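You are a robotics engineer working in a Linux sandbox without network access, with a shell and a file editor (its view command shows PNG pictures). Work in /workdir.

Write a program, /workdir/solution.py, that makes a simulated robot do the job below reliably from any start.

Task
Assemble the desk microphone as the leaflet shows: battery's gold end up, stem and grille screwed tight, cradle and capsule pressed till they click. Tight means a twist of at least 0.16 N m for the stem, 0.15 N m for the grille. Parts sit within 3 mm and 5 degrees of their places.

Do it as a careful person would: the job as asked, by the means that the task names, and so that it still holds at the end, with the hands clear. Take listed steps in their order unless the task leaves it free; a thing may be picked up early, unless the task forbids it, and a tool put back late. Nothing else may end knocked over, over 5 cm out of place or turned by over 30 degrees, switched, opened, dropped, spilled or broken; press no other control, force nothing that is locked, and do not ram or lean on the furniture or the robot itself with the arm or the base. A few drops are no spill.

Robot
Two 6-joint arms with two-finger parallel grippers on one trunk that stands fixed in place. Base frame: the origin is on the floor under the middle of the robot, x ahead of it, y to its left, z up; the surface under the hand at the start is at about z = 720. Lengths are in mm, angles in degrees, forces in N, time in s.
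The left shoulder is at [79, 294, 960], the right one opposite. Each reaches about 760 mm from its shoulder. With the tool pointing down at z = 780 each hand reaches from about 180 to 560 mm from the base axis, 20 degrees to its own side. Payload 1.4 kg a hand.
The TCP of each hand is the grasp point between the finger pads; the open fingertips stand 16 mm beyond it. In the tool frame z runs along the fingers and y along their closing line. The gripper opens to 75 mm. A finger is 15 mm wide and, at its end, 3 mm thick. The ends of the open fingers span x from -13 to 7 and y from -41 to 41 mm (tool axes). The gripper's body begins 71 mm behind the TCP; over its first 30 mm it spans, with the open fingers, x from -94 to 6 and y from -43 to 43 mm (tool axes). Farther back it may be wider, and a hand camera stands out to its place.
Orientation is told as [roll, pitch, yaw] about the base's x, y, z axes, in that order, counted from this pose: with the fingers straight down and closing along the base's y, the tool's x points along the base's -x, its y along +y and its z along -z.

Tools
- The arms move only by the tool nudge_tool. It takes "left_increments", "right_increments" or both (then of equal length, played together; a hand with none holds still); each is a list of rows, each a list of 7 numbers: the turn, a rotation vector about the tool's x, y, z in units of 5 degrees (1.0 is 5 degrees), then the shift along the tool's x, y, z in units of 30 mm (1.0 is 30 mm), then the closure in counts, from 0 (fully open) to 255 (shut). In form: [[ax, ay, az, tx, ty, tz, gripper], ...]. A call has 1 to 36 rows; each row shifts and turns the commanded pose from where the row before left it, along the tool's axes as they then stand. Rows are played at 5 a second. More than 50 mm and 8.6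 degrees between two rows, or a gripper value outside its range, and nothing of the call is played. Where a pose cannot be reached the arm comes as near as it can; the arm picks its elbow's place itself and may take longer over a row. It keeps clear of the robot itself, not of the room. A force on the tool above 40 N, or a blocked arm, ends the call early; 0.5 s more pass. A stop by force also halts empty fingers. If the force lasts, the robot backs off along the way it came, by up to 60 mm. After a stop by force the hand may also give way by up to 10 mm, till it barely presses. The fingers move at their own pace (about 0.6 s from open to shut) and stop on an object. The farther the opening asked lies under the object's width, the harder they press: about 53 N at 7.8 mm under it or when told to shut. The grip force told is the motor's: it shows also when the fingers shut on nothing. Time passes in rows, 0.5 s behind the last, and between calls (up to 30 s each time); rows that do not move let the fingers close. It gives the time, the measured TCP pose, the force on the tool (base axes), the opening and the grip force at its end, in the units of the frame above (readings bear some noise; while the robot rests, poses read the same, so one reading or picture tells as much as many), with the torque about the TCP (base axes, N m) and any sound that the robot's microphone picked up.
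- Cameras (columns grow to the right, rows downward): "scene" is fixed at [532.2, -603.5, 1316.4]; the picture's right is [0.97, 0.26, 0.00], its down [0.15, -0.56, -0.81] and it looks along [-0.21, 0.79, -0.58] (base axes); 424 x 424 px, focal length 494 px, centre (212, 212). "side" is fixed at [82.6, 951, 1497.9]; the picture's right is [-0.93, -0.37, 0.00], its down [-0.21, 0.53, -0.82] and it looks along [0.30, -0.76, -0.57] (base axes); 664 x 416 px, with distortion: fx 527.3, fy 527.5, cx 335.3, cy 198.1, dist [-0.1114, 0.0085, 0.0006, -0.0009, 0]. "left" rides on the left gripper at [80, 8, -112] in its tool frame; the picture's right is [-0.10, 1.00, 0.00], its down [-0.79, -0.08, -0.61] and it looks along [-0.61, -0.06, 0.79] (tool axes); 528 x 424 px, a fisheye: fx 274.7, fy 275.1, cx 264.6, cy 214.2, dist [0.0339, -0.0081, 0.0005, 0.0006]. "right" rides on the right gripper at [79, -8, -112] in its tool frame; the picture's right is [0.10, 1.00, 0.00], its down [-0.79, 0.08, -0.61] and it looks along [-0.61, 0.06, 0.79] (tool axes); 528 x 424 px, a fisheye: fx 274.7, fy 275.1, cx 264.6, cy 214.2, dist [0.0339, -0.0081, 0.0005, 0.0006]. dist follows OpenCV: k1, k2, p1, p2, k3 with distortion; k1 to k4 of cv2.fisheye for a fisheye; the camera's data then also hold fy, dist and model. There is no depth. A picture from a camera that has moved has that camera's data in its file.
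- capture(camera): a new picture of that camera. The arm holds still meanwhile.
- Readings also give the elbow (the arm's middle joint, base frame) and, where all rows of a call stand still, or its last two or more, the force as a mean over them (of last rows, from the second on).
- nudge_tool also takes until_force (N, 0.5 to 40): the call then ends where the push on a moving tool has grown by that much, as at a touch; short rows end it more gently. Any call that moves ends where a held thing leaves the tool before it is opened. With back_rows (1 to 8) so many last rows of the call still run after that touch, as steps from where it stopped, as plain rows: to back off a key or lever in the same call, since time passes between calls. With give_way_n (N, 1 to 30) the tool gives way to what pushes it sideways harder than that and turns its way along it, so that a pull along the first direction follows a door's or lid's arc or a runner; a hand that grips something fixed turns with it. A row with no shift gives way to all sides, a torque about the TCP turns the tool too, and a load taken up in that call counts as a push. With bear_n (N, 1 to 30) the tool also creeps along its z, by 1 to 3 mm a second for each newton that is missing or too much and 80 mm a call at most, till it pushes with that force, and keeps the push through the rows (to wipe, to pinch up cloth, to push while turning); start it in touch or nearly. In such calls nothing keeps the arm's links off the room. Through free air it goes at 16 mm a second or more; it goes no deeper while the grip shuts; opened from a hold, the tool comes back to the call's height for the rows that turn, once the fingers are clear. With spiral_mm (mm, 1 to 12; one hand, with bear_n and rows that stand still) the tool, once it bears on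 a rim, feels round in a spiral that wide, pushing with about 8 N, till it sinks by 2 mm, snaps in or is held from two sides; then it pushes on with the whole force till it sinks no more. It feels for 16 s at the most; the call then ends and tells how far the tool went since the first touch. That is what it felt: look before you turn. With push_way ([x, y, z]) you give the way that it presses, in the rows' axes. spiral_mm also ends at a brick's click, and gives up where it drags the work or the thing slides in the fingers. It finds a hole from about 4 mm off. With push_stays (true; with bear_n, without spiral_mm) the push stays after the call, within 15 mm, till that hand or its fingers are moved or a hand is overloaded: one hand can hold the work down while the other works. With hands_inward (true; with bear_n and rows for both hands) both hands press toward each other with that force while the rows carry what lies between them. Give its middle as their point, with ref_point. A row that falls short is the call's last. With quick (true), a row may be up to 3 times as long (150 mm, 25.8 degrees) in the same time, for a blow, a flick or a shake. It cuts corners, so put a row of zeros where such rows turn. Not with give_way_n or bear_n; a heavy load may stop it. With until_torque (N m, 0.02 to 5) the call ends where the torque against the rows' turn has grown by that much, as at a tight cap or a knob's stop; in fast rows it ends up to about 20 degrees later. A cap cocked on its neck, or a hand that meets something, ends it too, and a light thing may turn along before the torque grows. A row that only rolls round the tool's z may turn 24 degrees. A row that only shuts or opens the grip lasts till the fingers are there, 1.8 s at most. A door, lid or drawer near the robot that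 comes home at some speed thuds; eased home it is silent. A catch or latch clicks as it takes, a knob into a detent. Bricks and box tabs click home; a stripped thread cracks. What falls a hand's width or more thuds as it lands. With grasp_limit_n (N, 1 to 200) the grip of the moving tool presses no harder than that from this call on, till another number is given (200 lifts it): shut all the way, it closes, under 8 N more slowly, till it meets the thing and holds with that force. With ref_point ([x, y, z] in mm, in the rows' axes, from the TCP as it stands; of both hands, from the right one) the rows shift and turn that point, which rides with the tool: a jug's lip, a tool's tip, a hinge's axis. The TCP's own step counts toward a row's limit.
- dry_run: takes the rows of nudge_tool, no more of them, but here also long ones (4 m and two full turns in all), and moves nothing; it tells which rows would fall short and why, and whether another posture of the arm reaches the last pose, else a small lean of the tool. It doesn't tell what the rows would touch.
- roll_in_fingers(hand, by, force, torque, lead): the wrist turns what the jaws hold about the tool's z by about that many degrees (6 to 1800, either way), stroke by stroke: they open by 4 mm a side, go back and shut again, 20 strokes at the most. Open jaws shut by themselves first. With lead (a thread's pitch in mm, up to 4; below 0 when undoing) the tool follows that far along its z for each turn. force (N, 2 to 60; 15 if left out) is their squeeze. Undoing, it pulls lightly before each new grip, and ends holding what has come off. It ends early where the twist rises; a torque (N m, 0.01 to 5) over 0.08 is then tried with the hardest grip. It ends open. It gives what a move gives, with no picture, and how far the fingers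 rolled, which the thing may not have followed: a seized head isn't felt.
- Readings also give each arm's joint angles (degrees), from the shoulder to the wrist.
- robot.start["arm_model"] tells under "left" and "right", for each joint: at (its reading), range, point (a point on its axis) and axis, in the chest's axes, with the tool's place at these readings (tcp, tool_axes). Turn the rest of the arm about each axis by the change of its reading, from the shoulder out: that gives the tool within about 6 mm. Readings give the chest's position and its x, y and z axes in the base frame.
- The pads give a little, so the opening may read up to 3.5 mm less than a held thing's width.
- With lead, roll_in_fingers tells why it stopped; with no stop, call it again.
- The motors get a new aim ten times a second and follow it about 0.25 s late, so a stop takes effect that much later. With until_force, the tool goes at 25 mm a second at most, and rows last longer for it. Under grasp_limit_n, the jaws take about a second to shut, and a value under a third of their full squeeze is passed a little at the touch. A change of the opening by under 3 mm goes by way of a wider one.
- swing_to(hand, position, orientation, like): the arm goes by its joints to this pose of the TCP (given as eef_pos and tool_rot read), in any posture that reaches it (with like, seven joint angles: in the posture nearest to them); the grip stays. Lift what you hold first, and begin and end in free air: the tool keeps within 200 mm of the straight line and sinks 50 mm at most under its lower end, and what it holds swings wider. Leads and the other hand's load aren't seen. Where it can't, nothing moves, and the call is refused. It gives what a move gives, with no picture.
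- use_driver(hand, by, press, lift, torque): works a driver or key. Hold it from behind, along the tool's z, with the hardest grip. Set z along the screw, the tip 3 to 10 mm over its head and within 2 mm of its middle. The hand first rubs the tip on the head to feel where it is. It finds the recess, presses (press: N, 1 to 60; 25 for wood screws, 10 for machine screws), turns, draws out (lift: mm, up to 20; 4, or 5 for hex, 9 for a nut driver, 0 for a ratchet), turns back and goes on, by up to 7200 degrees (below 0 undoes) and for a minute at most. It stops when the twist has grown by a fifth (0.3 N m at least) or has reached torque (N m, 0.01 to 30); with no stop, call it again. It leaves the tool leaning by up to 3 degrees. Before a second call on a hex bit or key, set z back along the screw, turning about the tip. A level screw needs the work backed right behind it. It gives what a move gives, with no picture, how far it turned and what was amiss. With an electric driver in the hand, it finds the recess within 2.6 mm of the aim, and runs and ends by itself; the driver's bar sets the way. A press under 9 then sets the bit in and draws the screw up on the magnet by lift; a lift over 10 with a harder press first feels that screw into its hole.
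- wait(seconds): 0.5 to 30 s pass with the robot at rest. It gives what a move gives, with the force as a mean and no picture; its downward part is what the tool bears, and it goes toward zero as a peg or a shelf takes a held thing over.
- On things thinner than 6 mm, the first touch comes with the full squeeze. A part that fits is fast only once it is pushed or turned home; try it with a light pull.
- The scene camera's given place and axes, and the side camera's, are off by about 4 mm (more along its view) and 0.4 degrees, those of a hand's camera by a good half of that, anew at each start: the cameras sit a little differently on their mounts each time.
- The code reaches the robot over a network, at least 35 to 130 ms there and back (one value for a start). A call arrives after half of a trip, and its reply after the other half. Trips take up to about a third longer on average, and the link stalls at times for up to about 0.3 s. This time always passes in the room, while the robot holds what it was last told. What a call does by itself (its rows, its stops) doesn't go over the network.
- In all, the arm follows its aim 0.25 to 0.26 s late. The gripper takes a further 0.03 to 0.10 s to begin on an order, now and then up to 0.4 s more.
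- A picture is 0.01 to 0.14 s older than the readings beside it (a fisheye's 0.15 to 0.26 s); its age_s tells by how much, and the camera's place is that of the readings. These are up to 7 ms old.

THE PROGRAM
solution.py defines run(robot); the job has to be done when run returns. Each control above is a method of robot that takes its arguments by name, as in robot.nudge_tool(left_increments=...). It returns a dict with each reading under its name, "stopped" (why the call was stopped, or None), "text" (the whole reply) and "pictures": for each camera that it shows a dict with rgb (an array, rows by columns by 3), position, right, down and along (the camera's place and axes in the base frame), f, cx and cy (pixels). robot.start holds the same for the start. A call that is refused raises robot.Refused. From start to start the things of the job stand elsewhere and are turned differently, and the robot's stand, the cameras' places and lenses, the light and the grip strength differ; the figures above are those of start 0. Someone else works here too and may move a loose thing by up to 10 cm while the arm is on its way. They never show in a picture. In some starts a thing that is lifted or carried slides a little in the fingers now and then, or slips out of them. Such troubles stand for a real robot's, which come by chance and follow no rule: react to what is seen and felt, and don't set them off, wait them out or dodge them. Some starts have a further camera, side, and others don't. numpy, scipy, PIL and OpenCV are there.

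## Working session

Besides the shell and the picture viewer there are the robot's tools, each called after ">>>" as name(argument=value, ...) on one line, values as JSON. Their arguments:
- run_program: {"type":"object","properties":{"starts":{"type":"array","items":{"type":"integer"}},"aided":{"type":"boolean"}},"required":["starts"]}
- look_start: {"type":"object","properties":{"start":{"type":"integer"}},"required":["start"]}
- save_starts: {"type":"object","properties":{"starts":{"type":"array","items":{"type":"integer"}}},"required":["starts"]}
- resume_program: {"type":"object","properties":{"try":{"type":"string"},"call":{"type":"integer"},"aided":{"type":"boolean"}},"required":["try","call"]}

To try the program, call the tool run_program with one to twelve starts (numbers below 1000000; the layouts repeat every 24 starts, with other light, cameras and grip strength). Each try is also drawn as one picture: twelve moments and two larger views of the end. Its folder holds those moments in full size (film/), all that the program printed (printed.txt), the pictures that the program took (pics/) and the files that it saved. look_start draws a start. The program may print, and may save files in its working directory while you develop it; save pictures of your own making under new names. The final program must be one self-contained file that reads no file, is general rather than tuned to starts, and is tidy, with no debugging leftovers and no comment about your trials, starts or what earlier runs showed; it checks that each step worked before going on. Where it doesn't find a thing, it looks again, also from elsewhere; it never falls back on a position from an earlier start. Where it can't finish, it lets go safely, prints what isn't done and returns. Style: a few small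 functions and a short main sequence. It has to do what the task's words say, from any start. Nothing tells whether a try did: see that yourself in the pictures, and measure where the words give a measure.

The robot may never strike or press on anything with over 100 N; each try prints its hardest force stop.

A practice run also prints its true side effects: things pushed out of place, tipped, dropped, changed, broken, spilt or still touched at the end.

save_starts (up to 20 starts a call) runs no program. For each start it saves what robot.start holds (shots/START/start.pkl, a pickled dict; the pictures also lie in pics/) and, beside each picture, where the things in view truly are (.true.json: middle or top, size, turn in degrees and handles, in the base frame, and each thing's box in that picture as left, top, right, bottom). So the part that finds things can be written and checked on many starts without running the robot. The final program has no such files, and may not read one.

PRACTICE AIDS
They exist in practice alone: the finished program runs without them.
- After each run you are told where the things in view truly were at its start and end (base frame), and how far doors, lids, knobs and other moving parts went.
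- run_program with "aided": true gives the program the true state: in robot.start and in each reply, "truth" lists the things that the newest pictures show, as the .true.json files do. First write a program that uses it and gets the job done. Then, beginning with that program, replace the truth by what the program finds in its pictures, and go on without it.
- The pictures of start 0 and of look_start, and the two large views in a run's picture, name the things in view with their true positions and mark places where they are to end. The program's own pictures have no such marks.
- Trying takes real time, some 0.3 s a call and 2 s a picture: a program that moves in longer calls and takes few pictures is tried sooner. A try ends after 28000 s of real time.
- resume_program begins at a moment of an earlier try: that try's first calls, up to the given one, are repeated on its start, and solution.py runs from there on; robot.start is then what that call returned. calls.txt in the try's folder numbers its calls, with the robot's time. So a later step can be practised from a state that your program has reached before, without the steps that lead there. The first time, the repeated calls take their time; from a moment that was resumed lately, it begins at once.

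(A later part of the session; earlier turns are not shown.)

```bash
cd /workdir && cat src/f_world.py src/g_plan.py
```

```text
# ---------------------------------------------------------------------------------- world

CELL = 8
CELLS = table_grid(CELL)


class World:
    """All that is known: the arms, the things, and where the table is bare."""

    def __init__(self, robot):
        self.robot, self.estimate, self.clicks, self.failures = robot, Filter(), 0, 0
        self.things = {name: Body(name, SHAPES[name], self.estimate) for name in (*PATCHES, "shield")}
        self.things["next leaflet"] = Body("leaflet", SHAPES["leaflet"], self.estimate)
        self.arms = [Arm(side, self) for side in ("left", "right")]
        self.bare, self.from_clutter = np.zeros(CELLS.shape[:2]), np.full(CELLS.shape[:2], 100.0)
        self.take(robot.start)

    @property
    def known(self):
        return [body for body in self.things.values() if body.known]

    def whim(self, count=None):
        """Random factors on the merits of plans, so that a plan that has failed isn't made again."""
        return RANDOM.uniform(1 - 0.12 * min(self.failures, 4), 1, count)

    def listen(self, reply):
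        """Counts the catches that have clicked in and not come out again."""
        sounds = " ".join(line for line in reply["text"].splitlines() if line.startswith("heard"))
        self.clicks = max(self.clicks + ("snap" in sounds) - ("pop" in sounds), 0)
        return reply

    def take(self, reply):
        self.listen(reply)
        for arm in self.arms:
            arm.take(reply)

    def clearance(self, points, ignored=()):
        """The points' distance from the table, the robot's platform and the things."""
        gaps = np.minimum(points[..., 2] - TABLE_Z, PLATFORM.distance(points) - 10)
        for body in self.known:
            if body not in ignored:
                gaps = np.minimum(gaps, body.shape.distance(carry(inv(body.pose), points)))
        return gaps

    def capture(self, arm):
        """A picture from the arm's camera, once the arm has come to rest."""
        self.take(self.robot.wait(seconds=0.5 if arm.kin.joints[2] > STRAIGHT + 45 else 2))
        return self.listen(self.robot.capture(camera=arm.side))["pictures"][arm.side]

    def look(self, arm, data=None):
        """Corrects the estimate by a picture from the arm's camera; paper is too soft for that."""
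        picture = Picture(data or self.capture(arm))
        if arm.held:
            follow_slide(arm, picture)
        rigid = [body for body in self.known if body.name != "leaflet"]
        return picture, absorb(self.estimate, arm.camera, picture, arm.hand[:2] + rigid,
                               arm.hand + arm.other.hand + self.known)

    def survey(self, arm, data=None):
        """Looks, and searches the picture for all that is unknown or not where it was."""
        picture, sightings = self.look(arm, data)
        seen = [body.seen for body in sightings if body.root.parent is None]
        if len(seen) > 2 and np.mean(seen) < 0.35:
            arm.kin.doubt()
            picture, sightings = self.look(arm)
        for key, body in self.things.items():
            if body.name == "leaflet":
                self.search_leaflet(body, -550 * (key != "leaflet"), arm, picture)
            elif body.parent is None and body.name in PATCHES:
                self.search(body, arm, picture)
        self.map_table(arm, picture)
        return picture, sightings

    def search(self, body, arm, picture):
        others = arm.hand + arm.other.hand + [other for other in self.known if other.root is not body]
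        riders = [other for other in self.known if other.parent and other.root.name == body.name == "foot"]
        view, needed = (arm.camera, picture, others + riders), NEEDED[body.name]
        present, share = rating(body, body.pose, *view) if body.known else (0, 1)
        if present > needed - 0.15:
            return
        best, pose = best_fit(body, poses_in_view(body, arm.camera, picture, others), *view)
        self.log(body, present, best, pose, share)
        if best > needed + 0.1 * (share < 0.5):
            body.put(None, pose, body.freedom * (50, 50, 0, 0, 0, 20))
            absorb(self.estimate, arm.camera, picture, [body], [body, *others, *riders], LEEWAY)
            if body.name == "holder" and not self.things["shield"].known:
                self.things["shield"].put(body, frame(4 * Z), (0.5, 0.5, 0.3, 2.5, 2.5, 3))
        elif share > 0.7 and present < needed - 0.45:
            body.known = False

    def search_leaflet(self, body, aside, arm, picture):
        """The leaflets stand side by side behind the holder."""
        holder = self.things["holder"]
        if holder.known:
            view = arm.camera, picture, arm.hand + [other for other in self.known if other is not body]
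            places = np.mgrid[aside:aside + 260:10, 110:210:6, -12:13:3].reshape(3, -1).T
            best, pose = best_fit(body, holder.pose @ frame(places * (1, 1, 0), places * Z), *view)
            present = rating(body, body.pose, *view)[0] if body.known else 0
            self.log(body, present, best, pose, 1)
            if best > max(NEEDED["leaflet"], present + 0.1, min(body.rated, 1.45)):
                body.put(holder, inv(holder.pose) @ pose, np.zeros(6))
                body.rated = best

    def log(self, *a):
        pass

    log_slide = log

    def map_table(self, arm, picture):
        """Notes where the picture shows bare table (up to 1) and where something else (down to -1)."""
        points = carry(inv(arm.camera.pose), CELLS)
        pixels = picture.project(points)
        seen = picture.shows(pixels) & (norm(points) < 1.6 * (arm.camera.pose[2, 3] - TABLE_Z))
        seen[seen] = ~hidden(CELLS[seen], arm.camera, arm.hand + self.known)
        green = np.maximum(picture.materials["table"], picture.materials["mirror"])[picture.index(pixels)] > 0.15
        self.bare[seen] = (self.bare + np.where(green, 1, -0.6))[seen].clip(-1, 1)
        self.bare[self.clearance(CELLS + 25 * Z) < 14] = 0
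        self.from_clutter = CELL * distance_transform_edt(cv2.blur(self.bare, (2, 2)) > -0.5)

    def clutter_gaps(self, points):
        """The points' distance from what lies on the table unknown, taken as 30 mm high."""
        cells = np.rint((points - CELLS[0, 0])[..., :2] / CELL).clip(0, np.array(self.bare.shape) - 1).astype(int)
        return np.hypot(self.from_clutter[cells[..., 0], cells[..., 1]], (points[..., 2] - TABLE_Z - 30).clip(0))

    def bare_spots(self, count):
        """Some roomy places on the table, where both arms reach well."""
        free = CELL * distance_transform_edt(self.bare > 0)
        free = np.minimum(free, self.clearance(CELLS + 70 * Z))
        merits = (free.clip(0, 70) - 0.1 * norm(CELLS - (400, 0, TABLE_Z)) + RANDOM.uniform(0, 10, free.shape))[free > 35]
        return CELLS[free > 35][np.argsort(-merits)[:count * 5:5]]

    def outlook(self, point):
        """An arm and a pose from which its camera has a good view of a place on the table."""
        options = []
        for arm in self.arms:
            turns, pitches = np.mgrid[-60:61:15, -10:51:10].reshape(2, -1)
            radial = np.degrees(np.arctan2(*(point - arm.kin.mount)[1::-1]))
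            poses = stance(point, radial / 2 + turns, pitches) @ frame(np.outer(-215 - abs(pitches), Z))
            room = arm.room(poses, arm.width, beside=(arm.other.rest, 75)).clip(0, 0.6)
            merits = room - abs(pitches - 15) / 150 - abs(turns) / 300 + RANDOM.uniform(0, 0.2, len(room))
            options += [(merit, arm, pose) for merit, pose in zip(merits[room > 0.3], poses[room > 0.3])]
        return max(options, key=lambda option: option[0], default=(0, None, None))[1:]


# ------------------------------------------------------------------------------- planning

# A part's width between the pads, the height at which it is held and the squeeze (N); what it goes
# onto; and the heights of its underside as it meets that, as it is let go, and at the end.
Part = namedtuple("Part", "width grip squeeze mate entry rest seat")
PARTS = {
    "stem": Part(26, 21, 45, "foot", 30, 24.4, 18),
    "cradle": Part(53.4, 25, 200, "stem", 66, 54, 54),
    "body": Part(41.8, 42, 200, "cradle", 95, 71, 71),
    "battery": Part(13.8, 44, 45, "body", 135, 114, 105),
    "capsule": Part(25.8, 19, 200, "body", 156, 136, 136),
    "sleeve": Part(34.8, 17, 30, "capsule", 174, 142, 142),
    "grille": Part(44, 28, 45, "body", 174, 136.5, 133),
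    "shield": Part(7.6, 150, 200, "foot", 17.5, 4, 4),
}
CLICKS = dict(zip(PARTS, (0, 1, 1, 1, 2, 2, 2, 2)))  # how many catches have clicked with each part on
HOVER, LIFT = 45, 25                          # how far from a grip the open hand waits, and a load
SPARE = 12                                    # how much wider than a part the fingers open
PITCHES = (-42, -35, -25, -12, 0, 12, 22, 32, 40, 46, 51, 54, 57, 60)
Grip = namedtuple("Grip", "local width cost")  # the tool's pose in a part's frame
Strokes = namedtuple("Strokes", "merit arm pitch first last")


def grip_at(height, pitch, heading=0, lead=8):
    """A grip on a part's axis, which crosses the fingers so far beyond the TCP."""
    return stance(height * Z, heading, pitch) @ frame(-lead * Z)


def grips_of(name):
    """The ways to hold a part, the best first, and the turns about its axis that make no difference."""
    part, turns = PARTS[name], np.arange(0, 360, 5)
    grips = [Grip(grip_at(part.grip + rise, pitch, 0, lead), part.width, abs(pitch - 5) / 150 + rise / 30 + (lead - 8) / 20)
             for pitch in PITCHES for rise, lead in ((0, 8), (6, 8), (0, 12), (6, 12), (10, 12))[:3 + 2 * (pitch > 45)]
             if part.grip + rise <= SHAPES[name].height - 3]
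    if name == "shield":
        turns = (0, 180)
        grips += [Grip(frame(146 * Z) @ spin(Y, roll) @ grip_at(0, pitch, 90, 4), 60, 0.1 + np.hypot(pitch, roll) / 150)
                  for pitch in PITCHES for roll in (-30, -15, 0, 15, 30)]
    return sorted(grips, key=lambda grip: grip.cost), spin(Z, turns)


def seat_of(world, name, height):
    """A part's pose at a height over its place, upright on the axis of what it goes onto."""
    foot, mate = world.things["foot"], world.things[PARTS[name].mate]
    if mate is foot:
        return foot.pose @ frame((0, SOCKET if name == "shield" else STUD, height))
    top = (inv(foot.pose) @ mate.pose @ frame(mate.shape.height * Z))[:2, 3]
    return foot.pose @ frame((*top, height))


def ways_out(arm, body, tools, width, beside=None):
    """For each pose of a grip, the room on the open fingers' best straight way out, and that way."""
    back, across = -tools[:, :3, 2], tools[:, :3, 1]
    up = Z - across * across[:, 2:]
    ways = np.array([back, back + up, up])
    ways /= norm(ways)[..., None]
    poses = frame(np.multiply.outer((HOVER / 2, HOVER), ways)) @ tools
    room = arm.room(poses, width + SPARE, [body], beside or (arm.other.rest, 75)).min(0)
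    best = (room.clip(None, 0.6) - [[0], [0.01], [0.02]]).argmax(0), np.arange(len(tools))
    return room[best], ways[best]


def best_pose(arm, body, poses, grip, lift):
    """Which of the body's poses leaves the arm most room to come, grip and lift, and that room."""
    if not len(poses):
        return 0, 0
    tools = poses @ grip.local
    room = arm.room(raised(tools, np.array([[0], [lift]])), grip.width + SPARE, [body], (arm.other.rest, 75)).min(0)
    good = room > max(0, 0.5 * room.max())
    if good.any():
        room[good] = np.minimum(room[good], ways_out(arm, body, tools[good], grip.width)[0])
        room[~good] = room[~good].clip(None, 0)
    merits = room + (0.1 * (np.roll(room, 2) + np.roll(room, -2)) if len(room) > 2 else 0)
    merits = merits * arm.world.whim(len(room)) + 0.0005 * arm.kin.slack(tools).clip(0, 60) - 0.0005 * abs(arm.kin.solve(tools)[:, 5])
    return merits.argmax(), room[merits.argmax()]


def plan_grip(world, body, seats=(), lift=0):
    """The arm and the grip with most room both at the body and at one of the seats."""
    (grips, turns), best = grips_of(body.name), (0, None, None)
    for grip, arm in itertools.product(grips, world.arms):
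        if best[0] < 1 - grip.cost:
            turn, room = best_pose(arm, body, body.pose @ turns, grip, LIFT)
            if room > 0 and len(seats):
                room = min(room, best_pose(arm, body, (seats[:, None] @ turns).reshape(-1, 4, 4), grip, lift)[1])
            merit = np.interp(room, (0, 0.6, 1), (0, 0.9, 1)) * (1 - grip.cost) * world.whim()
            if merit > best[0]:
                best = merit, arm, grip._replace(local=turns[turn] @ grip.local)
    return best


def plan_strokes(body, arms, height, longest, beside=None):
    """The arm, and its pitch and headings, for the best strokes round the body."""
    options, headings, width = [Strokes(0, None, 0, 0, 0)], np.arange(200, -201, -5), PARTS[body.name].width
    for arm, pitch in itertools.product(arms, (0, 10, 20, 30, 40, 50)):
        tools = frame(body.pose[:3, 3]) @ grip_at(height, pitch, headings)
        room = arm.room(tools, width + SPARE, [body], beside or (arm.other.rest, 75))
        room[arm.kin.slack(tools) < 5] = 0
        firsts = np.flatnonzero(room > 0.15)
        for first, entry in zip(firsts, ways_out(arm, body, tools[firsts], width, beside)[0]):
            least = np.minimum.accumulate(room[first:first + longest // 5 + 1]).clip(None, entry)
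            merits = (least.clip(0, 0.6) + least / 50) * np.sqrt(np.arange(len(least))) * (least > 0.15) * (1 - pitch / 80)
            options.append(Strokes(merits.max() * arm.world.whim(), arm, pitch, headings[first], headings[first + merits.argmax()]))
    return max(options, key=lambda strokes: strokes.merit)


def plan_steadying(world, body, grille):
    """An arm and a low grip on the body that leave the other arm room for strokes round the grille."""
    best, axis = (0, None, None, None), frame(body.pose[:3, 3])
    for arm, heading in itertools.product(world.arms, range(-100, 101, 10)):
        grip = Grip(grip_at(33, 72, heading, 11), PARTS["body"].width, 0)
        room = best_pose(arm, body, axis[None], grip, 0)[1]
        if room > 0.1:
            strokes = plan_strokes(grille, [arm.other], 33, 45, (axis @ grip.local, grip.width))
            if min(room, 0.6) * strokes.merit > best[0]:
                best = min(room, 0.6) * strokes.merit, arm, grip._replace(local=inv(body.pose) @ axis @ grip.local), strokes
    return best
```

```bash
cd /workdir && cat src/h_job.py; cat tools/dv.py tools/dev_solution.py tools/h.py tools/st.sh tools/lg.sh
```

```text
# ------------------------------------------------------------------------------- handling

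LOOKOUTS = [np.array((x, y, TABLE_Z)) for x in (330, 470, 610) for y in (0, 220, -220)]


def height_of(body):
    return body.pose[2, 3] - TABLE_Z


def find(world, needed):
    """Looks round till all that matters is known, first where a lost thing last stood."""
    def missing():
        loose = [world.things[name] for name in PATCHES if name not in ("holder", "leaflet")]
        if world.things["shield"].root is not world.things["foot"]:
            loose += [world.things["holder"], world.things["leaflet"]]
        return [body for body in loose if not body.known]

    for sweep in range(2):
        for place in [body.pose[:3, 3] for body in missing() if body.pose[2, 3]] + LOOKOUTS:
            arm, pose = world.outlook(place) if missing() else (None, None)
            if arm:
                arm.other.travel(arm.other.rest)
                arm.travel(pose)
                world.survey(arm)
        lost = [body.name for body in (needed, needed.root, world.things["foot"]) if not body.known]
        if not lost:
            return
    raise Trouble(f"the {lost[0]} is nowhere to be seen")


def check_on(arm, body):
    """Looks whether the body is still where it was, and searches for all that isn't."""
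    before = body.pose
    arm.world.survey(arm)
    if not body.root.known or norm(body.pose[:3, 3] - before[:3, 3]) > 15:
        raise Trouble(f"the {body.root.name} isn't where it was")


def reach(arm, body, grip, beside=None):
    """Brings the open fingers round a body, correcting their way by pictures."""
    way = ways_out(arm, body, (body.pose @ grip.local)[None], grip.width, beside)[1][0]
    arm.set_grip(grip.width + SPARE)
    arm.travel(frame(HOVER * way) @ body.pose @ grip.local)
    check_on(arm, body)
    arm.grip, arm.retreat = grip, frame(HOVER * way) @ body.pose @ grip.local
    arm.creep(frame(16 * way) @ body.pose @ grip.local, -way, pace=20, near=8)
    arm.world.look(arm)
    if not body.seen:
        check_on(arm, body)
    arm.creep(body.pose @ grip.local, -way)
    if apart(body.pose @ grip.local, arm.pose)[0] > 5:
        raise Trouble(f"the fingers don't get round the {body.name}")


def shut(arm, body, squeeze):
    arm.set_grip(0, grasp_limit_n=squeeze)
    if arm.width < arm.grip.width / 2 and not body.seen:
        body.lose()
    if not -5 < arm.width - arm.grip.width < 2.5:
        raise Trouble(f"the fingers haven't got hold of the {body.name}")


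def take_hold(arm, body):
    """Grips the body, which then rides between the pads."""
    shut(arm, body, PARTS[body.name].squeeze)
    miss = inv(arm.pose) @ body.pose @ arm.grip.local
    body.put(arm.kin, frame(miss[:3, 3] * (1, 0, 1), turn_of(miss) * Y) @ inv(arm.grip.local), np.zeros(6))
    body.slacken((0.8, 0.3, 0.6, 0.5, 0.5, 0.5))
    arm.held = body


def let_go(arm, parent, pose, spread):
    """Opens the fingers, leaving what they held at this pose on its parent."""
    arm.relax()
    way = ways_out(arm, arm.held, arm.pose[None], arm.grip.width)[1][0]
    arm.held.put(parent, inv(parent.pose) @ pose if parent else pose, spread)
    arm.held, arm.retreat = None, frame(HOVER * way) @ arm.pose
    withdraw(arm)
    arm.world.look(arm)


def withdraw(arm):
    """Takes the hand back to where it last waited; a load that has slipped out counts as lost."""
    if arm.held and arm.width < arm.grip.width / 2:
        arm.held.lose()
        arm.held = None
    if arm.retreat is not None:
        goal, arm.retreat = arm.retreat, None
        arm.relax()
        if not arm.held:
            arm.set_grip(arm.grip.width + SPARE)
        arm.follow(goal[None], 7, 5)


def pick(world, body):
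    """Lifts a part with a grip that also suits its place. Returns the arm."""
    part = PARTS[body.name]
    _, arm, grip = plan_grip(world, body, seat_of(world, body.name, part.rest)[None], part.entry - part.rest + LIFT)
    if arm is None:
        raise Trouble(f"there is no room to take the {body.name} to its place")
    arm.other.travel(arm.other.rest)
    reach(arm, body, grip)
    take_hold(arm, body)
    arm.retreat = raised(arm.pose, LIFT)
    withdraw(arm)
    if arm.width < grip.width / 2:
        raise Trouble("it has slipped out")
    world.look(arm)
    return arm


def is_home(body, height, clicks):
    """Whether a part is down at a height, with all catches up to it clicked in."""
    return height_of(body) < height and clicks >= CLICKS[body.name]


def align(arm, mate, seat, entry):
    """Carries the held part to right over the height where it meets a mate; seat(height) is its pose there."""
    body, local = arm.held, arm.held.local
    arm.other.travel(arm.other.rest)
    arm.travel(seat(entry + LIFT) @ inv(local))
    check_on(arm, mate)
    for above in (14, 6, 6, 6):
        if (apart(inv(local), inv(body.local)) > 4).any():
            raise Trouble("it has slid in the fingers")
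        arm.retreat = seat(entry + LIFT) @ inv(body.local)
        arm.creep(seat(entry + above) @ inv(body.local), -Z, near=above / 8)
        arm.world.look(arm)
        if above < 10 and norm((seat(0) - body.pose)[:2, 3]) < 1.2:
            break


def lower(arm, seat, entry, rest):
    """Lowers the held part, and pushes it harder once it has entered its mate."""
    body = arm.held
    goal = seat(rest - 5 * (body.name != "battery" or rest == 0)) @ inv(body.local)
    arm.creep(goal, -Z, pace=4)
    if height_of(body) < entry - 3:
        arm.creep(goal, -Z, pace=4, push=16, done=lambda: is_home(body, rest + 1, arm.world.clicks))
    if height_of(body) > rest + max(0.6 * (entry - rest), 3.5):
        raise Trouble("it doesn't go in")


def place(world, arm):
    """Carries the held part over its place, lowers it onto its mate and lets go."""
    body, foot = arm.held, world.things["foot"]
    part, turns = PARTS[body.name], grips_of(body.name)[1]
    mate, grip = world.things[part.mate], arm.grip._replace(local=inv(body.local))
    turn, room = best_pose(arm, body, seat_of(world, body.name, part.rest) @ turns, grip, part.entry - part.rest + LIFT)
    if room <= 0 or body.tries > 2:
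        set_down(world, arm)
        raise Trouble("it needs another grip")
    aside = frame(RANDOM.normal(0, 0.4 * body.tries, 3) * (1, 1, 0))
    body.slacken(2 * body.tries * SLIDE)

    def seat(height):
        return aside @ seat_of(world, body.name, height) @ turns[turn]

    align(arm, mate, seat, part.entry)
    body.tries += 1
    foot.slacken_own((1, 1, 0, 0, 0, 1))
    lower(arm, seat, part.entry, part.rest)
    drop = max(height_of(body) - part.rest, 0) / 2 + (part.rest - part.seat) * (body.name == "battery")
    let_go(arm, mate, inv(aside) @ seat(max(height_of(body), part.rest) - drop), (0.3, 0.3, 1.5 + drop / 2, 0.5, 0.5, 0))


def set_down(world, arm):
    """Stands the held part on a bare spot, or the shield back in its holder."""
    body = arm.held
    holder, entry, rest = (world.things["holder"], 16.2, 4) if body.name == "shield" else (None, 0, 0)
    spots = holder.pose[None] if holder else frame(world.bare_spots(6))
    poses = (spots[:, None] @ grips_of(body.name)[1]).reshape(-1, 4, 4)
    index, room = best_pose(arm, body, raised(poses, rest), arm.grip._replace(local=inv(body.local)), entry + LIFT)
    if room <= 0:
        raise Trouble(f"there is no room to set the {body.name} down")

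    def seat(height):
        return raised((holder.pose @ inv(spots[0]) if holder else np.eye(4)) @ poses[index], height)

    align(arm, holder or body, seat, entry)
    lower(arm, seat, entry, rest)
    body.tries = 0
    let_go(arm, holder, seat(rest), (0.5, 0.5, 0.3, 2.5, 2.5, 3) if holder else 2 * body.freedom)


# ------------------------------------------------------------------------------ fastening

def press_home(world, body):
    """Presses a part that isn't yet down on its seat, or under which a catch hasn't clicked."""
    part = PARTS[body.name]
    if not (body.seen and is_home(body, part.seat + 2.5, world.clicks)):
        _, arm, grip = plan_grip(world, body)
        if arm is None:
            raise Trouble("there is no room to press it")
        arm.other.travel(arm.other.rest)
        reach(arm, body, grip)
        shut(arm, body, part.squeeze)
        arm.creep(raised(body.pose, part.seat - 8 - height_of(body)) @ grip.local, -Z, pace=4, push=20)
        body.slacken_own((0.3, 0.3, abs(height_of(body) - part.seat) + 1, 0.5, 0.5, 0))
        withdraw(arm)
        world.look(arm)
        if not is_home(body, part.seat + 3, world.clicks):
            raise Trouble("it isn't home")


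def stroke(arm, body, strokes, height, slow, depth):
    """Grips, bears down by aiming so much lower, turns clockwise and opens. Returns the angle
    turned and whether the twist stopped it."""
    def tools(first, last, pace, level):
        headings = np.linspace(first, last, int(abs(last - first) / pace) + 2)
        return frame((*body.pose[:2, 3], level)) @ grip_at(0, strokes.pitch, headings)

    shut(arm, body, 200 if slow else 30)
    start, last = arm.pose, max(strokes.last, strokes.first - 50) if slow else strokes.last
    aims = arm.aims_for(tools(strokes.first, last, 1.5 if slow else 6.5, (start @ frame(8 * Z))[2, 3] - depth))
    arm.play(aims[:1], 6)
    stopped = arm.play(aims[1:], until_torque=0.35 if slow else 0.2)
    turned = -turn_of(arm.pose @ inv(start))[2]
    arm.relax()
    arm.set_grip(arm.grip.width + SPARE)
    body.root.slacken_own((0.7, 0.7, 0, 0, 0, 1))
    body.slacken_own((0.1, 0.1, 0.7, 0.2, 0.2, 0))
    arm.follow(tools(strokes.first - max(turned, 8), strokes.first, 7.5, body.pose[2, 3] + height)[1:])
    return turned, stopped


def screw(world, body, strokes, height, angle, beside=None):
    """Turns a part stroke by stroke, by an angle at most. Returns whether it has come tight."""
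    arm, slow, tight = strokes.arm, beside is not None, False
    if arm is None:
        raise Trouble("there is no room to turn it")
    local = inv(body.pose) @ frame(body.pose[:3, 3]) @ grip_at(height, strokes.pitch, strokes.first)
    reach(arm, body, Grip(local, PARTS[body.name].width, 0), beside)
    while angle > 0 and not tight:
        turned, stopped = stroke(arm, body, strokes, height, slow, 28 if slow and not beside else 11)
        angle, tight, slow = angle - max(turned, 20), slow and stopped, stopped or beside is not None
        world.look(arm)
    withdraw(arm)
    return tight


def screw_alone(world, body, angle):
    strokes = plan_strokes(body, world.arms, PARTS[body.name].grip + 2, 170)
    if strokes.arm:
        strokes.arm.other.travel(strokes.arm.other.rest)
    return screw(world, body, strokes, PARTS[body.name].grip + 2, angle)


def screw_stem(world, stem):
    if not screw_alone(world, stem, 2600) or height_of(stem) > PARTS["stem"].seat + 2.5:
        raise Trouble("it hasn't come tight on its seat")


def screw_grille(world, grille):
    """Runs the grille down, and tightens it while the other hand keeps the body from turning."""
    body = world.things["body"]
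    screw_alone(world, grille, 400 * (height_of(grille) - PARTS["grille"].seat))
    _, arm, grip, strokes = plan_steadying(world, body, grille)
    if arm is None:
        raise Trouble("there is no room for two hands")
    arm.other.travel(arm.other.rest)
    reach(arm, body, grip)
    shut(arm, body, 200)
    body.slacken_own((0.3, 0.3, 0.3, 1, 1, 0))
    tight = screw(world, grille, strokes, 33, 600, (arm.pose, arm.width))
    arm.other.travel(arm.other.rest)
    withdraw(arm)
    body.slacken_own((0.3, 0.3, 0.3, 1, 1, 0))
    world.look(arm)
    if not tight or height_of(grille) > PARTS["grille"].seat + 2.5:
        raise Trouble("it hasn't come tight on its seat")


# -------------------------------------------------------------------------------- the job

def fit(world, body):
    """Puts a part in its place and fastens it, trying again from wherever a try has left it."""
    for world.failures in range(12):
        try:
            for arm in sorted(world.arms, key=lambda arm: -arm.pose[2, 3]):
                withdraw(arm)
            find(world, body)
            if body.root is not world.things["foot"]:
                place(world, next((arm for arm in world.arms if arm.held), None) or pick(world, body))
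            return {"stem": screw_stem, "grille": screw_grille}.get(body.name, press_home)(world, body)
        except (Trouble, world.robot.Refused) as trouble:
            print(f"{body.name}: {trouble}")
    raise Trouble(f"the {body.name} can't be fitted")


def clear_hands(world):
    """Sets down what is still held and takes both hands away."""
    for arm in sorted(world.arms, key=lambda arm: -arm.pose[2, 3]) * 3:
        try:
            withdraw(arm)
            if arm.held:
                set_down(world, arm)
            arm.travel(arm.rest)
        except (Trouble, world.robot.Refused) as trouble:
            print(f"{arm.side} hand: {trouble}")


def run(robot):
    world, left = World(robot), list(PARTS)
    try:
        for arm in world.arms:
            world.survey(arm, robot.start["pictures"][arm.side])
        while left:
            fit(world, world.things[left[0]])
            left.pop(0)
    except (Trouble, robot.Refused) as trouble:
        print(f"Stopped: {trouble}")
    clear_hands(world)
    print(f"Not done: {', '.join(left)}" if left else "The microphone is assembled.")
# dev wrapper: logging and saved states round mic.run
from h import *
import traceback
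VERB=int(os.environ.get('VERB',1))
def tr(w,n):
    t=w.robot.truth.get(NAMES[n])
    return None if t is None else np.array([*t['centre'][:2],t['foot_top_z'][0]-720,t['yaw'],t['tilt']])
def wrap(obj,name,before=None,after=None):
    f=getattr(obj,name)
    def g(*a,**k):
        if before: before(*a,**k)
        r=f(*a,**k)
        if after: after(r,*a,**k)
        return r
    setattr(obj,name,g)
N=[0]
def P(w,*a): print('%3d'%w.robot.n,*a,flush=True)
def hd(p):
    return 'p%.0f h%.0f'%(np.degrees(np.arcsin(-p[2,0])),np.degrees(np.arctan2(-p[0,1],p[1,1])))
def rel(w,n):
    "true and estimated offset of a part from its axis on the foot, in base axes"
    f,t=tr(w,'foot'),tr(w,n)
    if f is None or t is None: return ''
    F=frame([f[0],f[1],720],[0,0,f[3]]);b=w.things[n];y=SOCKET if n=='shield' else STUD
    c=w.robot.truth[NAMES[n]]['centre']
    e=b.pose@frame([0,0,b.shape.height/2]);E=(e-w.things['foot'].pose@frame([0,y,0]))[:3,3]
    return 'true %s z%.0f tilt%.0f yaw%.0f | est %s z%.1f tilt%.0f'%(np.array(c[:2])-(F@frame([0,y,0]))[:2,3],t[2],t[4],t[3],E[:2],height_of(b),np.degrees(np.arccos(min(1,b.pose[2,2]))))
CUR=['stem'];PRE=[0,''];SL=['']
def looked(r,w,arm,data=None):
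    pic,S=r;N[0]+=1;show(pic,S).save('o%03d.jpg'%N[0],quality=88)
    n=CUR[0];b=w.things[n];s=S.get(b)
    t=tr(w,n);near=b.known and t is not None and norm((b.pose-w.things['foot'].pose)[:2,3])<60
    P(w,' look%d %s'%(N[0],arm.side[0])+PRE[1]+(SL[0] if arm.held else ''),'%s %.2f/%.2f%s'%(n[:4],s.score,s.quality,'' if s.seen else '!') if s else '-','miss:'+','.join(k.name[:4] for k,g in S.items() if not g.seen and k is not b),
      rel(w,n) if near else 'true %s est %s'%(t,b.pose[:3,3]-[0,0,720]) if b.known else '')
    K.append((N[0],arm.side,arm.kin.read,arm.pose,arm.camera.pose,arm.camera.local,arm.held and arm.held.name,w.robot.last.get('t'),{k:(b.pose,true_pose(w.robot.truth,k)) for k,b in w.things.items() if b.known and b.seen and b.parent is None and NAMES[k] in w.robot.truth}))
    pickle.dump((K,[a.kin.mount for a in w.arms]),open('K.pkl','wb'))
    # things that moved by themselves
    for k,b in w.things.items():
        t=tr(w,k)
        if t is not None and k!='holder':
            if k in OLD and b.root.parent is None and b.root is not w.things['foot'] or k=='foot' and k in OLD:
                if norm((t-OLD[k])[:2])>4 or abs(t[4]-OLD[k][4])>8: P(w,'MOVED',k,OLD[k],t)
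            OLD[k]=t
K=[];OLD={}
def save(w,tag):
    r=w.robot;w.robot=None
    pickle.dump((w,r.n,r.truth,N[0]),open('state_%s.pkl'%tag,'wb'));w.robot=r
def install():
    wrap(World,'look',after=looked)
    def cap0(w,a): PRE[0]=a.kin.read
    def cap1(r,w,a): m=inv(PRE[0])@a.kin.read;PRE[1]=' settle %.1f/%.1f'%(norm(m[:3,3]),norm(turn_of(m))) if norm(m[:3,3])>.4 else ''
    def cap2(r,w,a): cap1(r,w,a);snap('L%03d.pkl'%(N[0]+1),(w,a.side,r,w.robot.truth))
    wrap(World,'capture',cap0,cap2)
    def log_slide(w,arm,present,best,local):
        m=inv(arm.held.local);d=local@m;SL[0]=' slide %.2f/%.2f %s%s'%(present,best,np.r_[d[[0,2],3],turn_of(d)[1]].round(),' TAKEN'*bool(best>present+.12))
    World.log_slide=log_slide
    def log(w,body,present,best,pose,share):
        if body.name!='leaflet' and (body.known and share>.7 or best>NEEDED[body.name]) and (w.robot.n or body.known): P(w,'  search',body.name,'known' if body.known else '','present %.2f share %.2f best %.2f'%(present,share,best),pose[:2,3] if pose is not None else '',tr(w,body.name))
    World.log=log
    def fit0(w,b): CUR[0]=b.name;save(w,b.name);P(w,'=====',b.name,'t=%.0f'%w.robot.last.get('t',0),'foot',tr(w,'foot'))
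    wrap(mic,'fit',before=fit0)
    wrap(mic,'plan_grip',after=lambda r,w,b,*a:P(w,'plan %.2f'%r[0],r[1] and r[1].side,r[1] and hd(b.pose@r[2].local)+' z%.0f w%.0f'%(r[2].local[2,3],r[2].width)))
    wrap(mic,'reach',after=lambda r,a,b,g,*k:P(a.world,'reached',a.side[0],hd(a.pose),(inv(b.pose@g.local)@a.pose)[:3,3],turn_of(inv(b.pose@g.local)@a.pose),'push %.1f'%a.force[2]))
    def tk(r,a,b): P(a.world,'held w%.1f'%a.width)
    wrap(mic,'take_hold',after=tk)
    def scr(w,b,s,h,angle,beside=None): save(w,'screw_%s%d'%(b.name,beside is not None));P(w,'screw',s.arm and s.arm.side,'p%d %d..%d angle %.0f'%(s.pitch,s.first,s.last,angle))
    wrap(mic,'screw',before=scr)
    wrap(mic,'stroke',after=lambda r,a,b,s,h,slow,press:P(a.world,' stroke',slow*'slow','%.0f'%r[0],r[1]*'STOP',LAST[0],'foot',tr(a.world,'foot'),'body %s'%tr(a.world,'body')[3:] if b.name=='grille' else ''))
    def played(r,a,*steps,**k):
        l=a.world.robot.last
        if 'until_torque' in k: LAST[0]='T%s F%s'%(np.array(l[a.side+'_torque'])*100,np.array(l[a.side+'_force']))
        if LOW[0]: LOW.append('%.1f/%.0f'%(height_of(a.held) if a.held else a.pose[2,3]-720,a.force[2]))
    wrap(Arm,'play',after=played)
    def cr1(r,a,goal,way,pace=12,push=6,near=.8,done=None):
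        m=a.shift_to(goal,a.pose)
        if pace==4: P(a.world,'press',hd(a.pose),*LOW[1:],'off',m[:2],'lag',a.shift_to(a.aim,a.kin.read))
        elif m@way>near or near<1 and norm(m)>2.5: P(a.world,'creep short',m,'q',a.kin.joints,*LOW[1:],'F',a.force)
        LOW[:]=[0]
    def cr0(*a,**k): LOW[:]=[1]
    wrap(Arm,'creep',cr0,cr1)
LAST=[''];LOW=[0]
def final(w):
    w.robot.capture(camera='scene')
    for n in PARTS: print('END',n,rel(w,n))
    g,b,s,f=[tr(w,n) for n in('grille','body','stem','foot')]
    if all(x is not None for x in(g,b,s,f)): print('END grille-body %.0f stem-foot %.0f'%((g[3]-b[3])%360,(s[3]-f[3])%360))
def logged(f):
    def g(*a,**k):
        out=sys.stdout;sys.stdout=open('log.txt','w',buffering=1)
        try: f(*a,**k)
        except Exception: traceback.print_exc(file=sys.stdout)
        sys.stdout=out
    return g
@logged
def whole(robot):
    install();W=[];wrap(World,'__init__',after=lambda r,w,rb:W.append(w));t0=time.time()
    mic.run(Rec(robot))
    if W[0].robot.truth: final(W[0])
    print('calls',W[0].robot.n,'looks',N[0],'real %.0f cpu %.0f'%(time.time()-t0,time.process_time()))
def restore(robot,run,tag):
    import glob
    install();w,n,truth,N[0]=pickle.load(open(glob.glob('/workdir/runs/%s/state_%s.pkl'%(run,tag))[0],'rb'))
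    w.robot=Rec(robot);w.robot.n=n;w.robot.truth=truth
    for b in w.things.values(): b.shape=SHAPES[b.name]
    w.failures=0
    return w
@logged
def go_on(robot,run,tag,upto=None):
    w=restore(robot,run,tag);names=list(PARTS);first=tag.replace('screw_','').rstrip('01')
    try:
        for n in names[names.index(first):names.index(upto)+1 if upto else None]: mic.fit(w,w.things[n])
    except Trouble as e: print('Stopped',e)
    clear_hands(w);final(w)
import sys; sys.path.insert(0,'/workdir/tools')
import dv
def run(robot): dv.whole(robot)
# dev harness
import sys,os,pickle,time; sys.path.insert(0,'/workdir/tools')
from mic import *
import mic
from PIL import Image
np.set_printoptions(precision=1,suppress=True,linewidth=220)
NAMES={'foot':'cast foot','holder':'pop shield','sleeve':'foam sleeve','body':'microphone body','cradle':'shock cradle','grille':'grille','shield':'pop shield','stem':'stem','capsule':'capsule','battery':'battery','leaflet':'leaflet','next leaflet':'leaflet2'}
def true_pose(truth,n):
    t=truth[NAMES[n]];return frame([*t['centre'][:2],724 if n=='shield' else 720],[0,0,t['yaw']])
def note(T,things):
    for t in things:
        n=t['name']
        if n=='leaflet' and t['centre'][1]>330: n='leaflet2'
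        T[n]=t
    return T
def show(pic,S,s=2):
    im=cv2.resize(pic.data['rgb'],None,fx=s,fy=s,interpolation=cv2.INTER_CUBIC)
    for b,g in S.items():
        for u in g.linearise()[0]: cv2.circle(im,(int((u[0]+.5)*s*16-8),int((u[1]+.5)*s*16-8)),12,(255,0,255) if g.seen else (255,255,0),-1,cv2.LINE_AA,4)
    return Image.fromarray(im)
def extra(r):
    return [l for l in r['text'].split('\n') if not l.startswith(('stops so far','left_','right_','chest','left joints','right joints','truth','t:'))]
class Rec:
    def __init__(s,robot): s._r=robot; s.start=robot.start; s.Refused=robot.Refused; s.n=0; s.last=robot.start; s.truth=note({},robot.start.get('truth',[]))
    def __getattr__(s,k):
        if k.startswith('_'): raise AttributeError(k)
        def f(**a):
            r=getattr(s._r,k)(**a); s.n+=1; note(s.truth,r.get('truth',[]));s.last=r
            if k=='capture':
                if 'heard' in r['text']: print('  [%d] in capture'%s.n,r['text'][:200])
            elif extra(r) and 'every row is in reach' not in r['text']: print('  [%d]'%s.n,' / '.join(extra(r))[:200])
            return r
        return f
def init(w,T):
    for n,b in w.things.items():
        if not b.known and NAMES[n] in T: b.put(None,true_pose(T,n),[1,1,0,0,0,1*(b.name in('foot','holder','shield','leaflet'))])
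class Fake:
    def __init__(s,st): s.start=st; s.Refused=Exception
def raw(run,k):
    "the k-th look of a run"
    import glob
    fs=sorted([f for f in glob.glob('/workdir/runs/%s/pics/*.png'%run) if '/000_' not in f and ('left' in f or 'right' in f)],key=lambda f:int(os.path.basename(f).split('_')[0]))
    return fs[k-3]
def load_pic(f):
    import json
    d=json.load(open(f.replace('.png','.json')));d['rgb']=np.array(Image.open(f).convert('RGB'));return d
def fake_take(arm,data,local0,width=None):
    "sets the arm's reading from a picture's camera pose (local0: nominal camera mount)"
    p=camera_pose(data)@inv(local0);s=arm.side
    arm.take({s+'_eef_pos':p[:3,3],s+'_tool_rot':Rotation.from_matrix((p@inv(DOWN))[:3,:3]).as_euler('xyz',degrees=True),s+'_width':width or arm.width,s+'_force':(0,0,0)})
def load_state(run,tag):
    w,n,truth,N=pickle.load(open('/workdir/runs/%s/state_%s.pkl'%(run,tag),'rb'))
    for b in w.things.values(): b.shape=SHAPES[b.name]
    w.failures=0;return w

class _P(pickle.Pickler):
    def persistent_id(s,o):
        if isinstance(o,Shape): return [k for k,v in ALLSH.items() if v is o][0]
        if isinstance(o,Rec): return 'robot'
class _U(pickle.Unpickler):
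    def persistent_load(s,k): return ALLSH.get(k)
ALLSH={**SHAPES,'f-':FINGERS[-1],'f+':FINGERS[1],'palm':PALM}
def snap(f,o):
    try: _P(open(f,'wb'),protocol=4).dump(o)
    except IndexError: pass
def unsnap(run,k):
    "world, arm, picture data, truth before look k"
    w,side,data,T=_U(open('/workdir/runs/%s/L%03d.pkl'%(run,k),'rb')).load();return w,w.arms[side=='right'],data,T
# usage: st.sh rundirs...   (troubles and end state)
cd /workdir; for r in "$@"; do echo "## $r"; grep -E '^(stem|cradle|body|battery|capsule|sleeve|grille|shield):|^Stopped|^Not done|^The |^calls|Error|  File|heard: [^s]|END grille-' runs/$r/log.txt | sed 's/; the commanded pose is now the measured one//' | cut -c1-200 | uniq -c | sed 's/^ *1 //; s/  */ /g'; grep '^END' runs/$r/log.txt | grep true | sed 's/END \(...\)[a-z]* true/\1/; s/ yaw.*//; s/  */ /g; s/\[ /[/; s/ \]/]/; s/tilt/t/' | tr '\n' ';'; echo; done
# usage: lg.sh rundir [from-part [to-part]]   (short log: no stroke looks)
cd /workdir; awk -v a="$2" -v b="$3" '/=====/{ if (a!="" && $0 ~ a) on=1; if (b!="" && $0 ~ b) on=0 } (a==""||on){print}' runs/$1/log.txt | sed 's/ miss: / /; s/  */ /g; s/\[ /[/g; s/ \]/]/g; s/\.\([] ]\)/\1/g; s/; the commanded pose is now the measured one//' | cut -c1-${W:-190}
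```

```bash
cd /workdir && W=210 sh tools/lg.sh 046_start76 battery capsule | head -50; echo; W=210 sh tools/lg.sh 046_start79 battery capsule | head -50
```

```text
245 ===== battery t=0 foot [353 -30 0 -29 0]
245 plan 0.92 left p12 h-40 z52 w14
252 look36 l batt 0.70/0.84 miss:stem true [456 -8 0 108 0] est [458.7 -1 0]
256 look37 l settle 0.5/0.1 batt 0.68/0.82 miss:stem true [456 -8 0 108 0] est [458.5 -0.7 0]
261 reached l p12 h-40 [-0.6 -0 -0.7] [-0.1 -0.2 0.4] push 1.7
262 held w12.9
265 look38 l slide 1.15/1.32 [7 11 -12] TAKEN batt 0.62/0.71 true [455 -6 19 108 1] est [462 -3.5 8.9]
270 look39 l slide 1.17/1.17 [0 0 -0] batt 0.61/0.46 true [1.4 0.9] z167 tilt12 yaw-5 | est [1.1 2.1] z156.9 tilt1
275 look40 l slide 1.17/1.15 [-1 1 0] batt 0.62/0.49 true [-0.6 -1.1] z159 tilt12 yaw-5 | est [-1.1 0.1] z148.2 tilt1
281 creep short [1.2 -0.1 3.2] q [-53.9 33.9 -16.8 -19.8 -2.2 -97.4] 146.3/0 141.0/0 140.8/-0 142.3/-2 138.0/0 137.8/-0 F [0.3 -0.7 -0.3]
283 look41 l slide 1.17/1.17 [-0 0 0] batt 0.58/0.34 true [-0.6 -1.1] z148 tilt12 yaw-5 | est [-1.5 0.4] z136.7 tilt1
284 creep short [0.4 -0.4 3.3] q [-53.8 33.8 -16.8 -19.8 -2.2 -97.4] 137.7/-2 F [-1.9 0.9 -2]
286 look42 l slide 1.17/1.18 [-1 2 -0] batt 0.58/0.33 true [-0.6 -1.1] z149 tilt12 yaw-5 | est [-1.2 -0.5] z137.3 tilt1
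294 press p1 h-153 135.6/-0 128.1/0 127.2/0 123.6/1 122.3/2 122.1/4 121.9/5 121.3/7 off [-0.9 1] lag [-0.7 3.4 -12.1]
299 press p-1 h-153 121.0/9 120.7/10 120.1/11 119.7/13 119.4/16 off [-1.1 2.5] lag [-3.8 5.7 -38.6]
 [301] heard: thud
304 look43 l batt 0.77/0.59 miss:hand true [-198.6 -99.1] z-675 tilt90 yaw-149 | est [0 0.4] z88.6 tilt0

277 ===== battery t=0 foot [377 -59 0 75 0]
277 plan 0.91 right p0 h120 z52 w14
283 look41 r settle 0.5/0.1 batt 0.66/0.84 true [513 -189 0 -162 0] est [531.3 -186.5 0]
288 look42 r batt 0.66/0.84 true [513 -189 0 -162 0] est [531 -186.6 0]
293 reached r p1 h119 [-0.4 0 0.8] [0.1 -0.5 0.7] push 0.4
294 held w12.9
297 look43 r slide 1.31/1.34 [-9 10 4] batt 0.72/0.86 true [512 -188 19 -162 0] est [529.6 -185.2 19.1]
302 look44 r slide 1.04/1.07 [-6 4 20] batt 0.65/0.69 miss:hand true [-0.9 -1] z158 tilt0 yaw14 | est [-1 -1.4] z159.6 tilt1
307 look45 r slide 1.05/1.20 [-11 11 16] TAKEN batt 0.70/0.56 miss:hand true [1.1 1] z148 tilt0 yaw14 | est [1.9 -2.3] z141.1 tilt17
battery: it has slid in the fingers
312 look46 r slide 0.89/1.44 [6 27 -25] TAKEN batt 0.67/0.29! miss:stem true [-2.9 -7] z162 tilt17 yaw119 | est [12.7 7.3] z140.3 tilt24
battery: it has slid in the fingers
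317 look47 r slide 1.00/0.99 [-0 -0 1] batt 0.58/0.50 true [-4.9 10] z191 tilt8 yaw9 | est [-1.5 3.1] z159.9 tilt2
317 search sleeve known present 0.00 share 0.00 best 1.30 [426.6 -145.5] [506 -272 0 -179 0]
322 look48 r slide 1.02/1.04 [1 -2 0] batt 0.60/0.58 miss:hand true [-2.9 8] z181 tilt7 yaw8 | est [0.4 0.2] z149.5 tilt1
330 look49 r slide 1.03/1.04 [-3 -7 9] batt 0.54/0.50 true [-1.9 7] z171 tilt7 yaw8 | est [0.9 -0.4] z140.1 tilt0
340 press p-6 h-70 137.2/1 132.9/-0 129.8/1 126.1/-0 120.6/0 116.8/0 115.9/-0 114.0/-0 114.0/1 112.5/-0 off [-0.2 0] lag [-0.6 0.4 0.1]
340 press p-6 h-70 off [-0.2 0] lag [-0.6 0.4 0.1]
 [341] heard: thud
344 look50 r batt 0.84/0.56 miss:slee true [52.1 -126] z-2 tilt90 yaw50 | est [-0.3 0.5] z92.2 tilt0
```

```bash
cd /workdir && W=210 sh tools/lg.sh 046_start80 battery capsule | head -70; echo; W=210 sh tools/lg.sh 046_start84 battery capsule | head -50
```

```text
291 ===== battery t=0 foot [493 84 0 -45 0]
291 plan 0.89 left p22 h-55 z51 w14
296 look43 l batt 0.70/0.82 true [346 68 0 -74 0] est [323.9 69.1 0]
301 look44 l batt 0.74/0.84 true [346 68 0 -74 0] est [323.5 69.1 0]
307 creep short [-4.6 5.9 1.4] q [-40.7 25.4 35.7 -89.5 -5.1 -13.5] 61.9/1 56.6/2 53.2/-0 52.1/2 51.5/2 50.0/1 F [-0.7 2 1.2]
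battery: the fingers don't get round the battery
310 plan 0.86 left p22 h-50 z51 w14
315 look45 l batt 0.74/0.92 true [346 68 0 -74 0] est [323.2 69.2 0]
320 look46 l batt 0.73/0.84 true [346 68 0 -74 0] est [322.7 69.1 0]
326 creep short [-5.1 5.6 0.4] q [-40.9 25.2 35.9 -90 -3.2 -8.6] 62.2/2 56.8/0 53.2/3 51.8/1 51.3/1 51.0/1 F [0.5 0.6 0.9]
battery: the fingers don't get round the battery
329 plan 0.82 left p-12 h-100 z52 w14
334 look47 l batt 0.73/0.86 true [346 68 0 -74 0] est [323 69.2 0]
339 look48 l batt 0.77/0.82 true [346 68 0 -74 0] est [323.1 69.2 0]
348 creep short [-4.1 3.8 0.6] q [-50.9 43.6 5.5 -48.3 9.4 -48.2] 64.0/1 58.7/2 55.8/0 53.5/1 51.9/1 52.0/0 51.0/1 51.0/0 51.2/-0 F [-0.9 0.1 -0.1]
battery: the fingers don't get round the battery
351 plan 0.76 left p-12 h-100 z52 w14
354 look49 l batt 0.73/0.78 true [346 68 0 -74 0] est [323.2 69.3 0]
360 look50 l batt 0.76/0.84 true [346 68 0 -74 0] est [323.2 69.2 0]
369 creep short [-4.8 3.3 1.7] q [-51.1 43.9 5.4 -48.5 9.9 -48.3] 62.8/1 57.5/1 55.9/1 52.8/0 52.0/1 50.3/-0 50.2/1 50.1/0 50.1/1 F [0.9 -0.1 0.8]
battery: the fingers don't get round the battery
372 plan 0.81 left p-12 h-35 z52 w14
377 look51 l batt 0.54/0.46 true [346 68 0 -73 0] est [323.3 69.3 0]
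383 look52 l settle 0.4/0.1 batt 0.54/0.56 true [346 68 0 -73 0] est [323.2 69.3 0]
392 creep short [-3.2 3.4 0.7] q [-40.1 50.3 -7.7 -37.7 -1 4.8] 62.6/1 58.5/2 55.8/1 53.3/0 52.2/1 50.6/-0 50.6/1 50.8/0 51.1/-0 F [1 -0.9 -0.4]
392 reached l p-9 h-35 [-4.6 -0.9 -0.3] [-0 -2.6 0.1] push -0.4
393 held w12.9
397 look53 l slide 0.93/1.11 [-10 13 -22] TAKEN batt 0.85/0.89 true [352 63 27 -73 2] est [349.7 45.1 14.9]
402 look54 l slide 1.10/1.11 [2 -1 -3] batt 0.81/0.79 true [0.9 -14.1] z193 tilt24 yaw47 | est [2.8 -4.9] z172.6 tilt2
412 look55 l slide 1.09/1.14 [2 -0 -4] batt 0.77/0.76 true [-2.1 -13.1] z172 tilt24 yaw47 | est [-0.1 -3.8] z151.2 tilt3
418 creep short [-1.3 3.3 0.7] q [-10.2 36.2 -10.9 -36.4 -32.4 99.3] 145.5/0 143.8/2 140.3/0 140.3/0 140.3/1 140.3/1 F [-0.1 0.2 1.3]
420 look56 l slide 1.09/1.09 [-1 1 0] batt 0.76/0.82 true [-1.1 -12.1] z161 tilt24 yaw47 | est [0.9 -2.5] z140.7 tilt3
423 creep short [-1.7 3.4 0.3] q [-10.2 36.2 -10.8 -36.4 -32.4 99.3] 140.7/1 140.7/-0 140.7/0 F [-0.2 -0.3 0.3]
425 look57 l slide 1.09/1.11 [-5 -6 25] batt 0.76/0.78 true [-1.1 -12.1] z161 tilt24 yaw47 | est [0.8 -2.5] z140.6 tilt3
428 creep short [-1.7 3.5 0.5] q [-10.2 36.2 -10.7 -36.6 -32.4 99.4] 140.6/0 140.6/0 140.5/0 F [0.2 -0.3 0.5]
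430 look58 l slide 1.09/1.10 [1 -1 0] batt 0.77/0.77 true [-1.1 -12.1] z161 tilt24 yaw47 | est [0.7 -2.5] z140.5 tilt3
437 press p-33 h88 136.1/-2 132.2/0 126.9/-1 124.4/1 120.0/1 119.4/2 119.2/2 off [-3.8 4.9] lag [-6.9 7.8 -20.5]
440 press p-34 h87 118.9/4 117.6/2 111.0/2 off [-6.7 8.3] lag [-9.8 11.2 -22.1]
446 look59 l settle 0.6/0.2 batt 0.76/0.85 true [79.9 -84.1] z-2 tilt90 yaw-94 | est [-0.3 0.7] z97.3 tilt1

368 ===== battery t=0 foot [505 130 0 6 0]
368 plan 0.89 left p22 h-30 z51 w14
373 look58 l batt 0.75/0.90 true [362 102 0 -107 0] est [363.8 110.2 0]
373 search holder known present 1.12 share 0.75 best 1.12 [492.2 256] [508 248 2 -90 7]
377 look59 l batt 0.74/0.84 true [362 102 0 -107 0] est [363.9 110.5 0]
384 creep short [-6.9 4.9 2] q [-34.9 25.9 36.2 -88.5 2.3 4.8] 63.7/0 58.9/1 54.8/3 52.6/2 52.4/1 50.9/2 49.4/-0 F [-0.3 0.1 -0.2]
battery: the fingers don't get round the battery
387 plan 0.86 left p22 h-15 z51 w14
392 look60 l batt 0.78/0.92 true [362 102 0 -107 0] est [363.7 110.6 0]
392 search holder known present 1.04 share 1.00 best 0.99 [491.3 262.1] [508 248 2 -90 7]
396 look61 l settle 1.0/0.2 batt 0.78/0.91 miss:crad true [362 102 0 -107 0] est [363.6 110.7 0]
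402 creep short [-6.4 4.7 1.3] q [-35.7 26.2 35.3 -86.5 8 19.5] 64.0/2 58.8/1 53.9/1 53.9/0 52.1/1 50.1/2 F [-3.4 4.1 2.2]
battery: the fingers don't get round the battery
405 plan 0.79 left p22 h-50 z51 w14
410 look62 l batt 0.74/0.89 true [362 102 0 -107 0] est [363.7 110.6 0]
414 look63 l batt 0.73/0.83 true [362 102 0 -107 0] est [363.7 110.5 0]
421 creep short [-6.9 5.5 2.5] q [-33.5 26.4 35.5 -87 -5.9 -15.2] 64.7/1 59.5/0 55.2/1 52.4/1 52.0/3 51.0/1 48.9/1 F [-0.9 1.1 1]
battery: the fingers don't get round the battery
424 plan 0.78 left p-12 h-55 z52 w14
429 look64 l batt 0.71/0.83 true [362 102 0 -107 0] est [363.7 110.5 0]
435 look65 l batt 0.72/0.83 miss:body true [362 102 0 -107 0] est [363.6 110.4 0]
447 creep short [-4.8 4.2 0.5] q [-38.7 49.7 -5.8 -37.3 4.8 -16.5] 62.5/3 58.1/1 55.2/1 53.3/2 51.5/1 50.7/1 50.8/0 51.1/2 51.6/-0 51.4/-0 51.4/1 51.3/1 F [-0.6 -0.9 0.8]
battery: the fingers don't get round the battery
450 plan 0.77 left p22 h-40 z51 w14
455 look66 l settle 0.9/0.0 batt 0.73/0.88 true [362 102 0 -107 0] est [363.6 110.6 0]
460 look67 l batt 0.74/0.88 true [362 102 0 -107 0] est [363.6 110.6 0]
466 creep short [-6.5 5.6 0.9] q [-34.1 25.9 35.8 -87.7 -2.2 -5.3] 61.6/2 57.3/2 53.9/1 53.7/0 52.0/1 50.5/1 F [-1.4 0.6 1]
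battery: the fingers don't get round the battery
469 plan 0.88 left p22 h45 z51 w14
474 look68 l batt 0.79/0.92 true [362 102 0 -107 0] est [363.6 110.6 0]
474 search grille known present 0.86 share 0.87 best 0.86 [528.1 -18.1] [535 9 0 105 0]
482 look69 l batt 0.78/0.92 miss:shie true [362 102 0 -107 0] est [363.5 110.8 0]
488 creep short [-9 2.8 2.7] q [-37.5 31.4 24.9 -65 22.6 81.6] 61.1/3 54.6/1 52.9/1 51.3/-1 49.3/1 48.7/-2 F [0 -0.5 -2.4]
battery: the fingers don't get round the battery
491 plan 0.85 left p22 h-75 z51 w14
496 look70 l batt 0.13/0.17! true [379 79 -3 -146 90] est [363.5 110.7 0]
496 MOVED battery [362 102 0 -107 0] [379 79 -3 -146 90]
496 search battery known present 0.57 share 0.93 best 0.00 [379 79 -3 -146 90]
battery: the battery isn't where it was
502 look71 r - 
502 search holder known present 0.95 share 0.71 best 0.83 [680.8 -117.1] [508 248 2 -90 7]
508 look72 l - 
512 look73 l - 
512 search holder known present 1.07 share 0.75 best 1.06 [497.3 257] [508 248 2 -90 7]
512 search battery present 0.00 share 1.00 best 1.16 [367.1 95.5] [379 79 -3 -146 90]
512 plan 0.72 left p22 h-0 z51 w14
517 look74 l batt 0.16/0.11! miss:crad true [379 79 -3 -146 90] est [368 95.4 0]
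517 search holder known present 0.95 share 1.00 best 0.82 [650.4 -119.5] [508 248 2 -90 7]
517 search battery known present 0.51 share 0.94 best 0.00 [379 79 -3 -146 90]
battery: the battery isn't where it was
```

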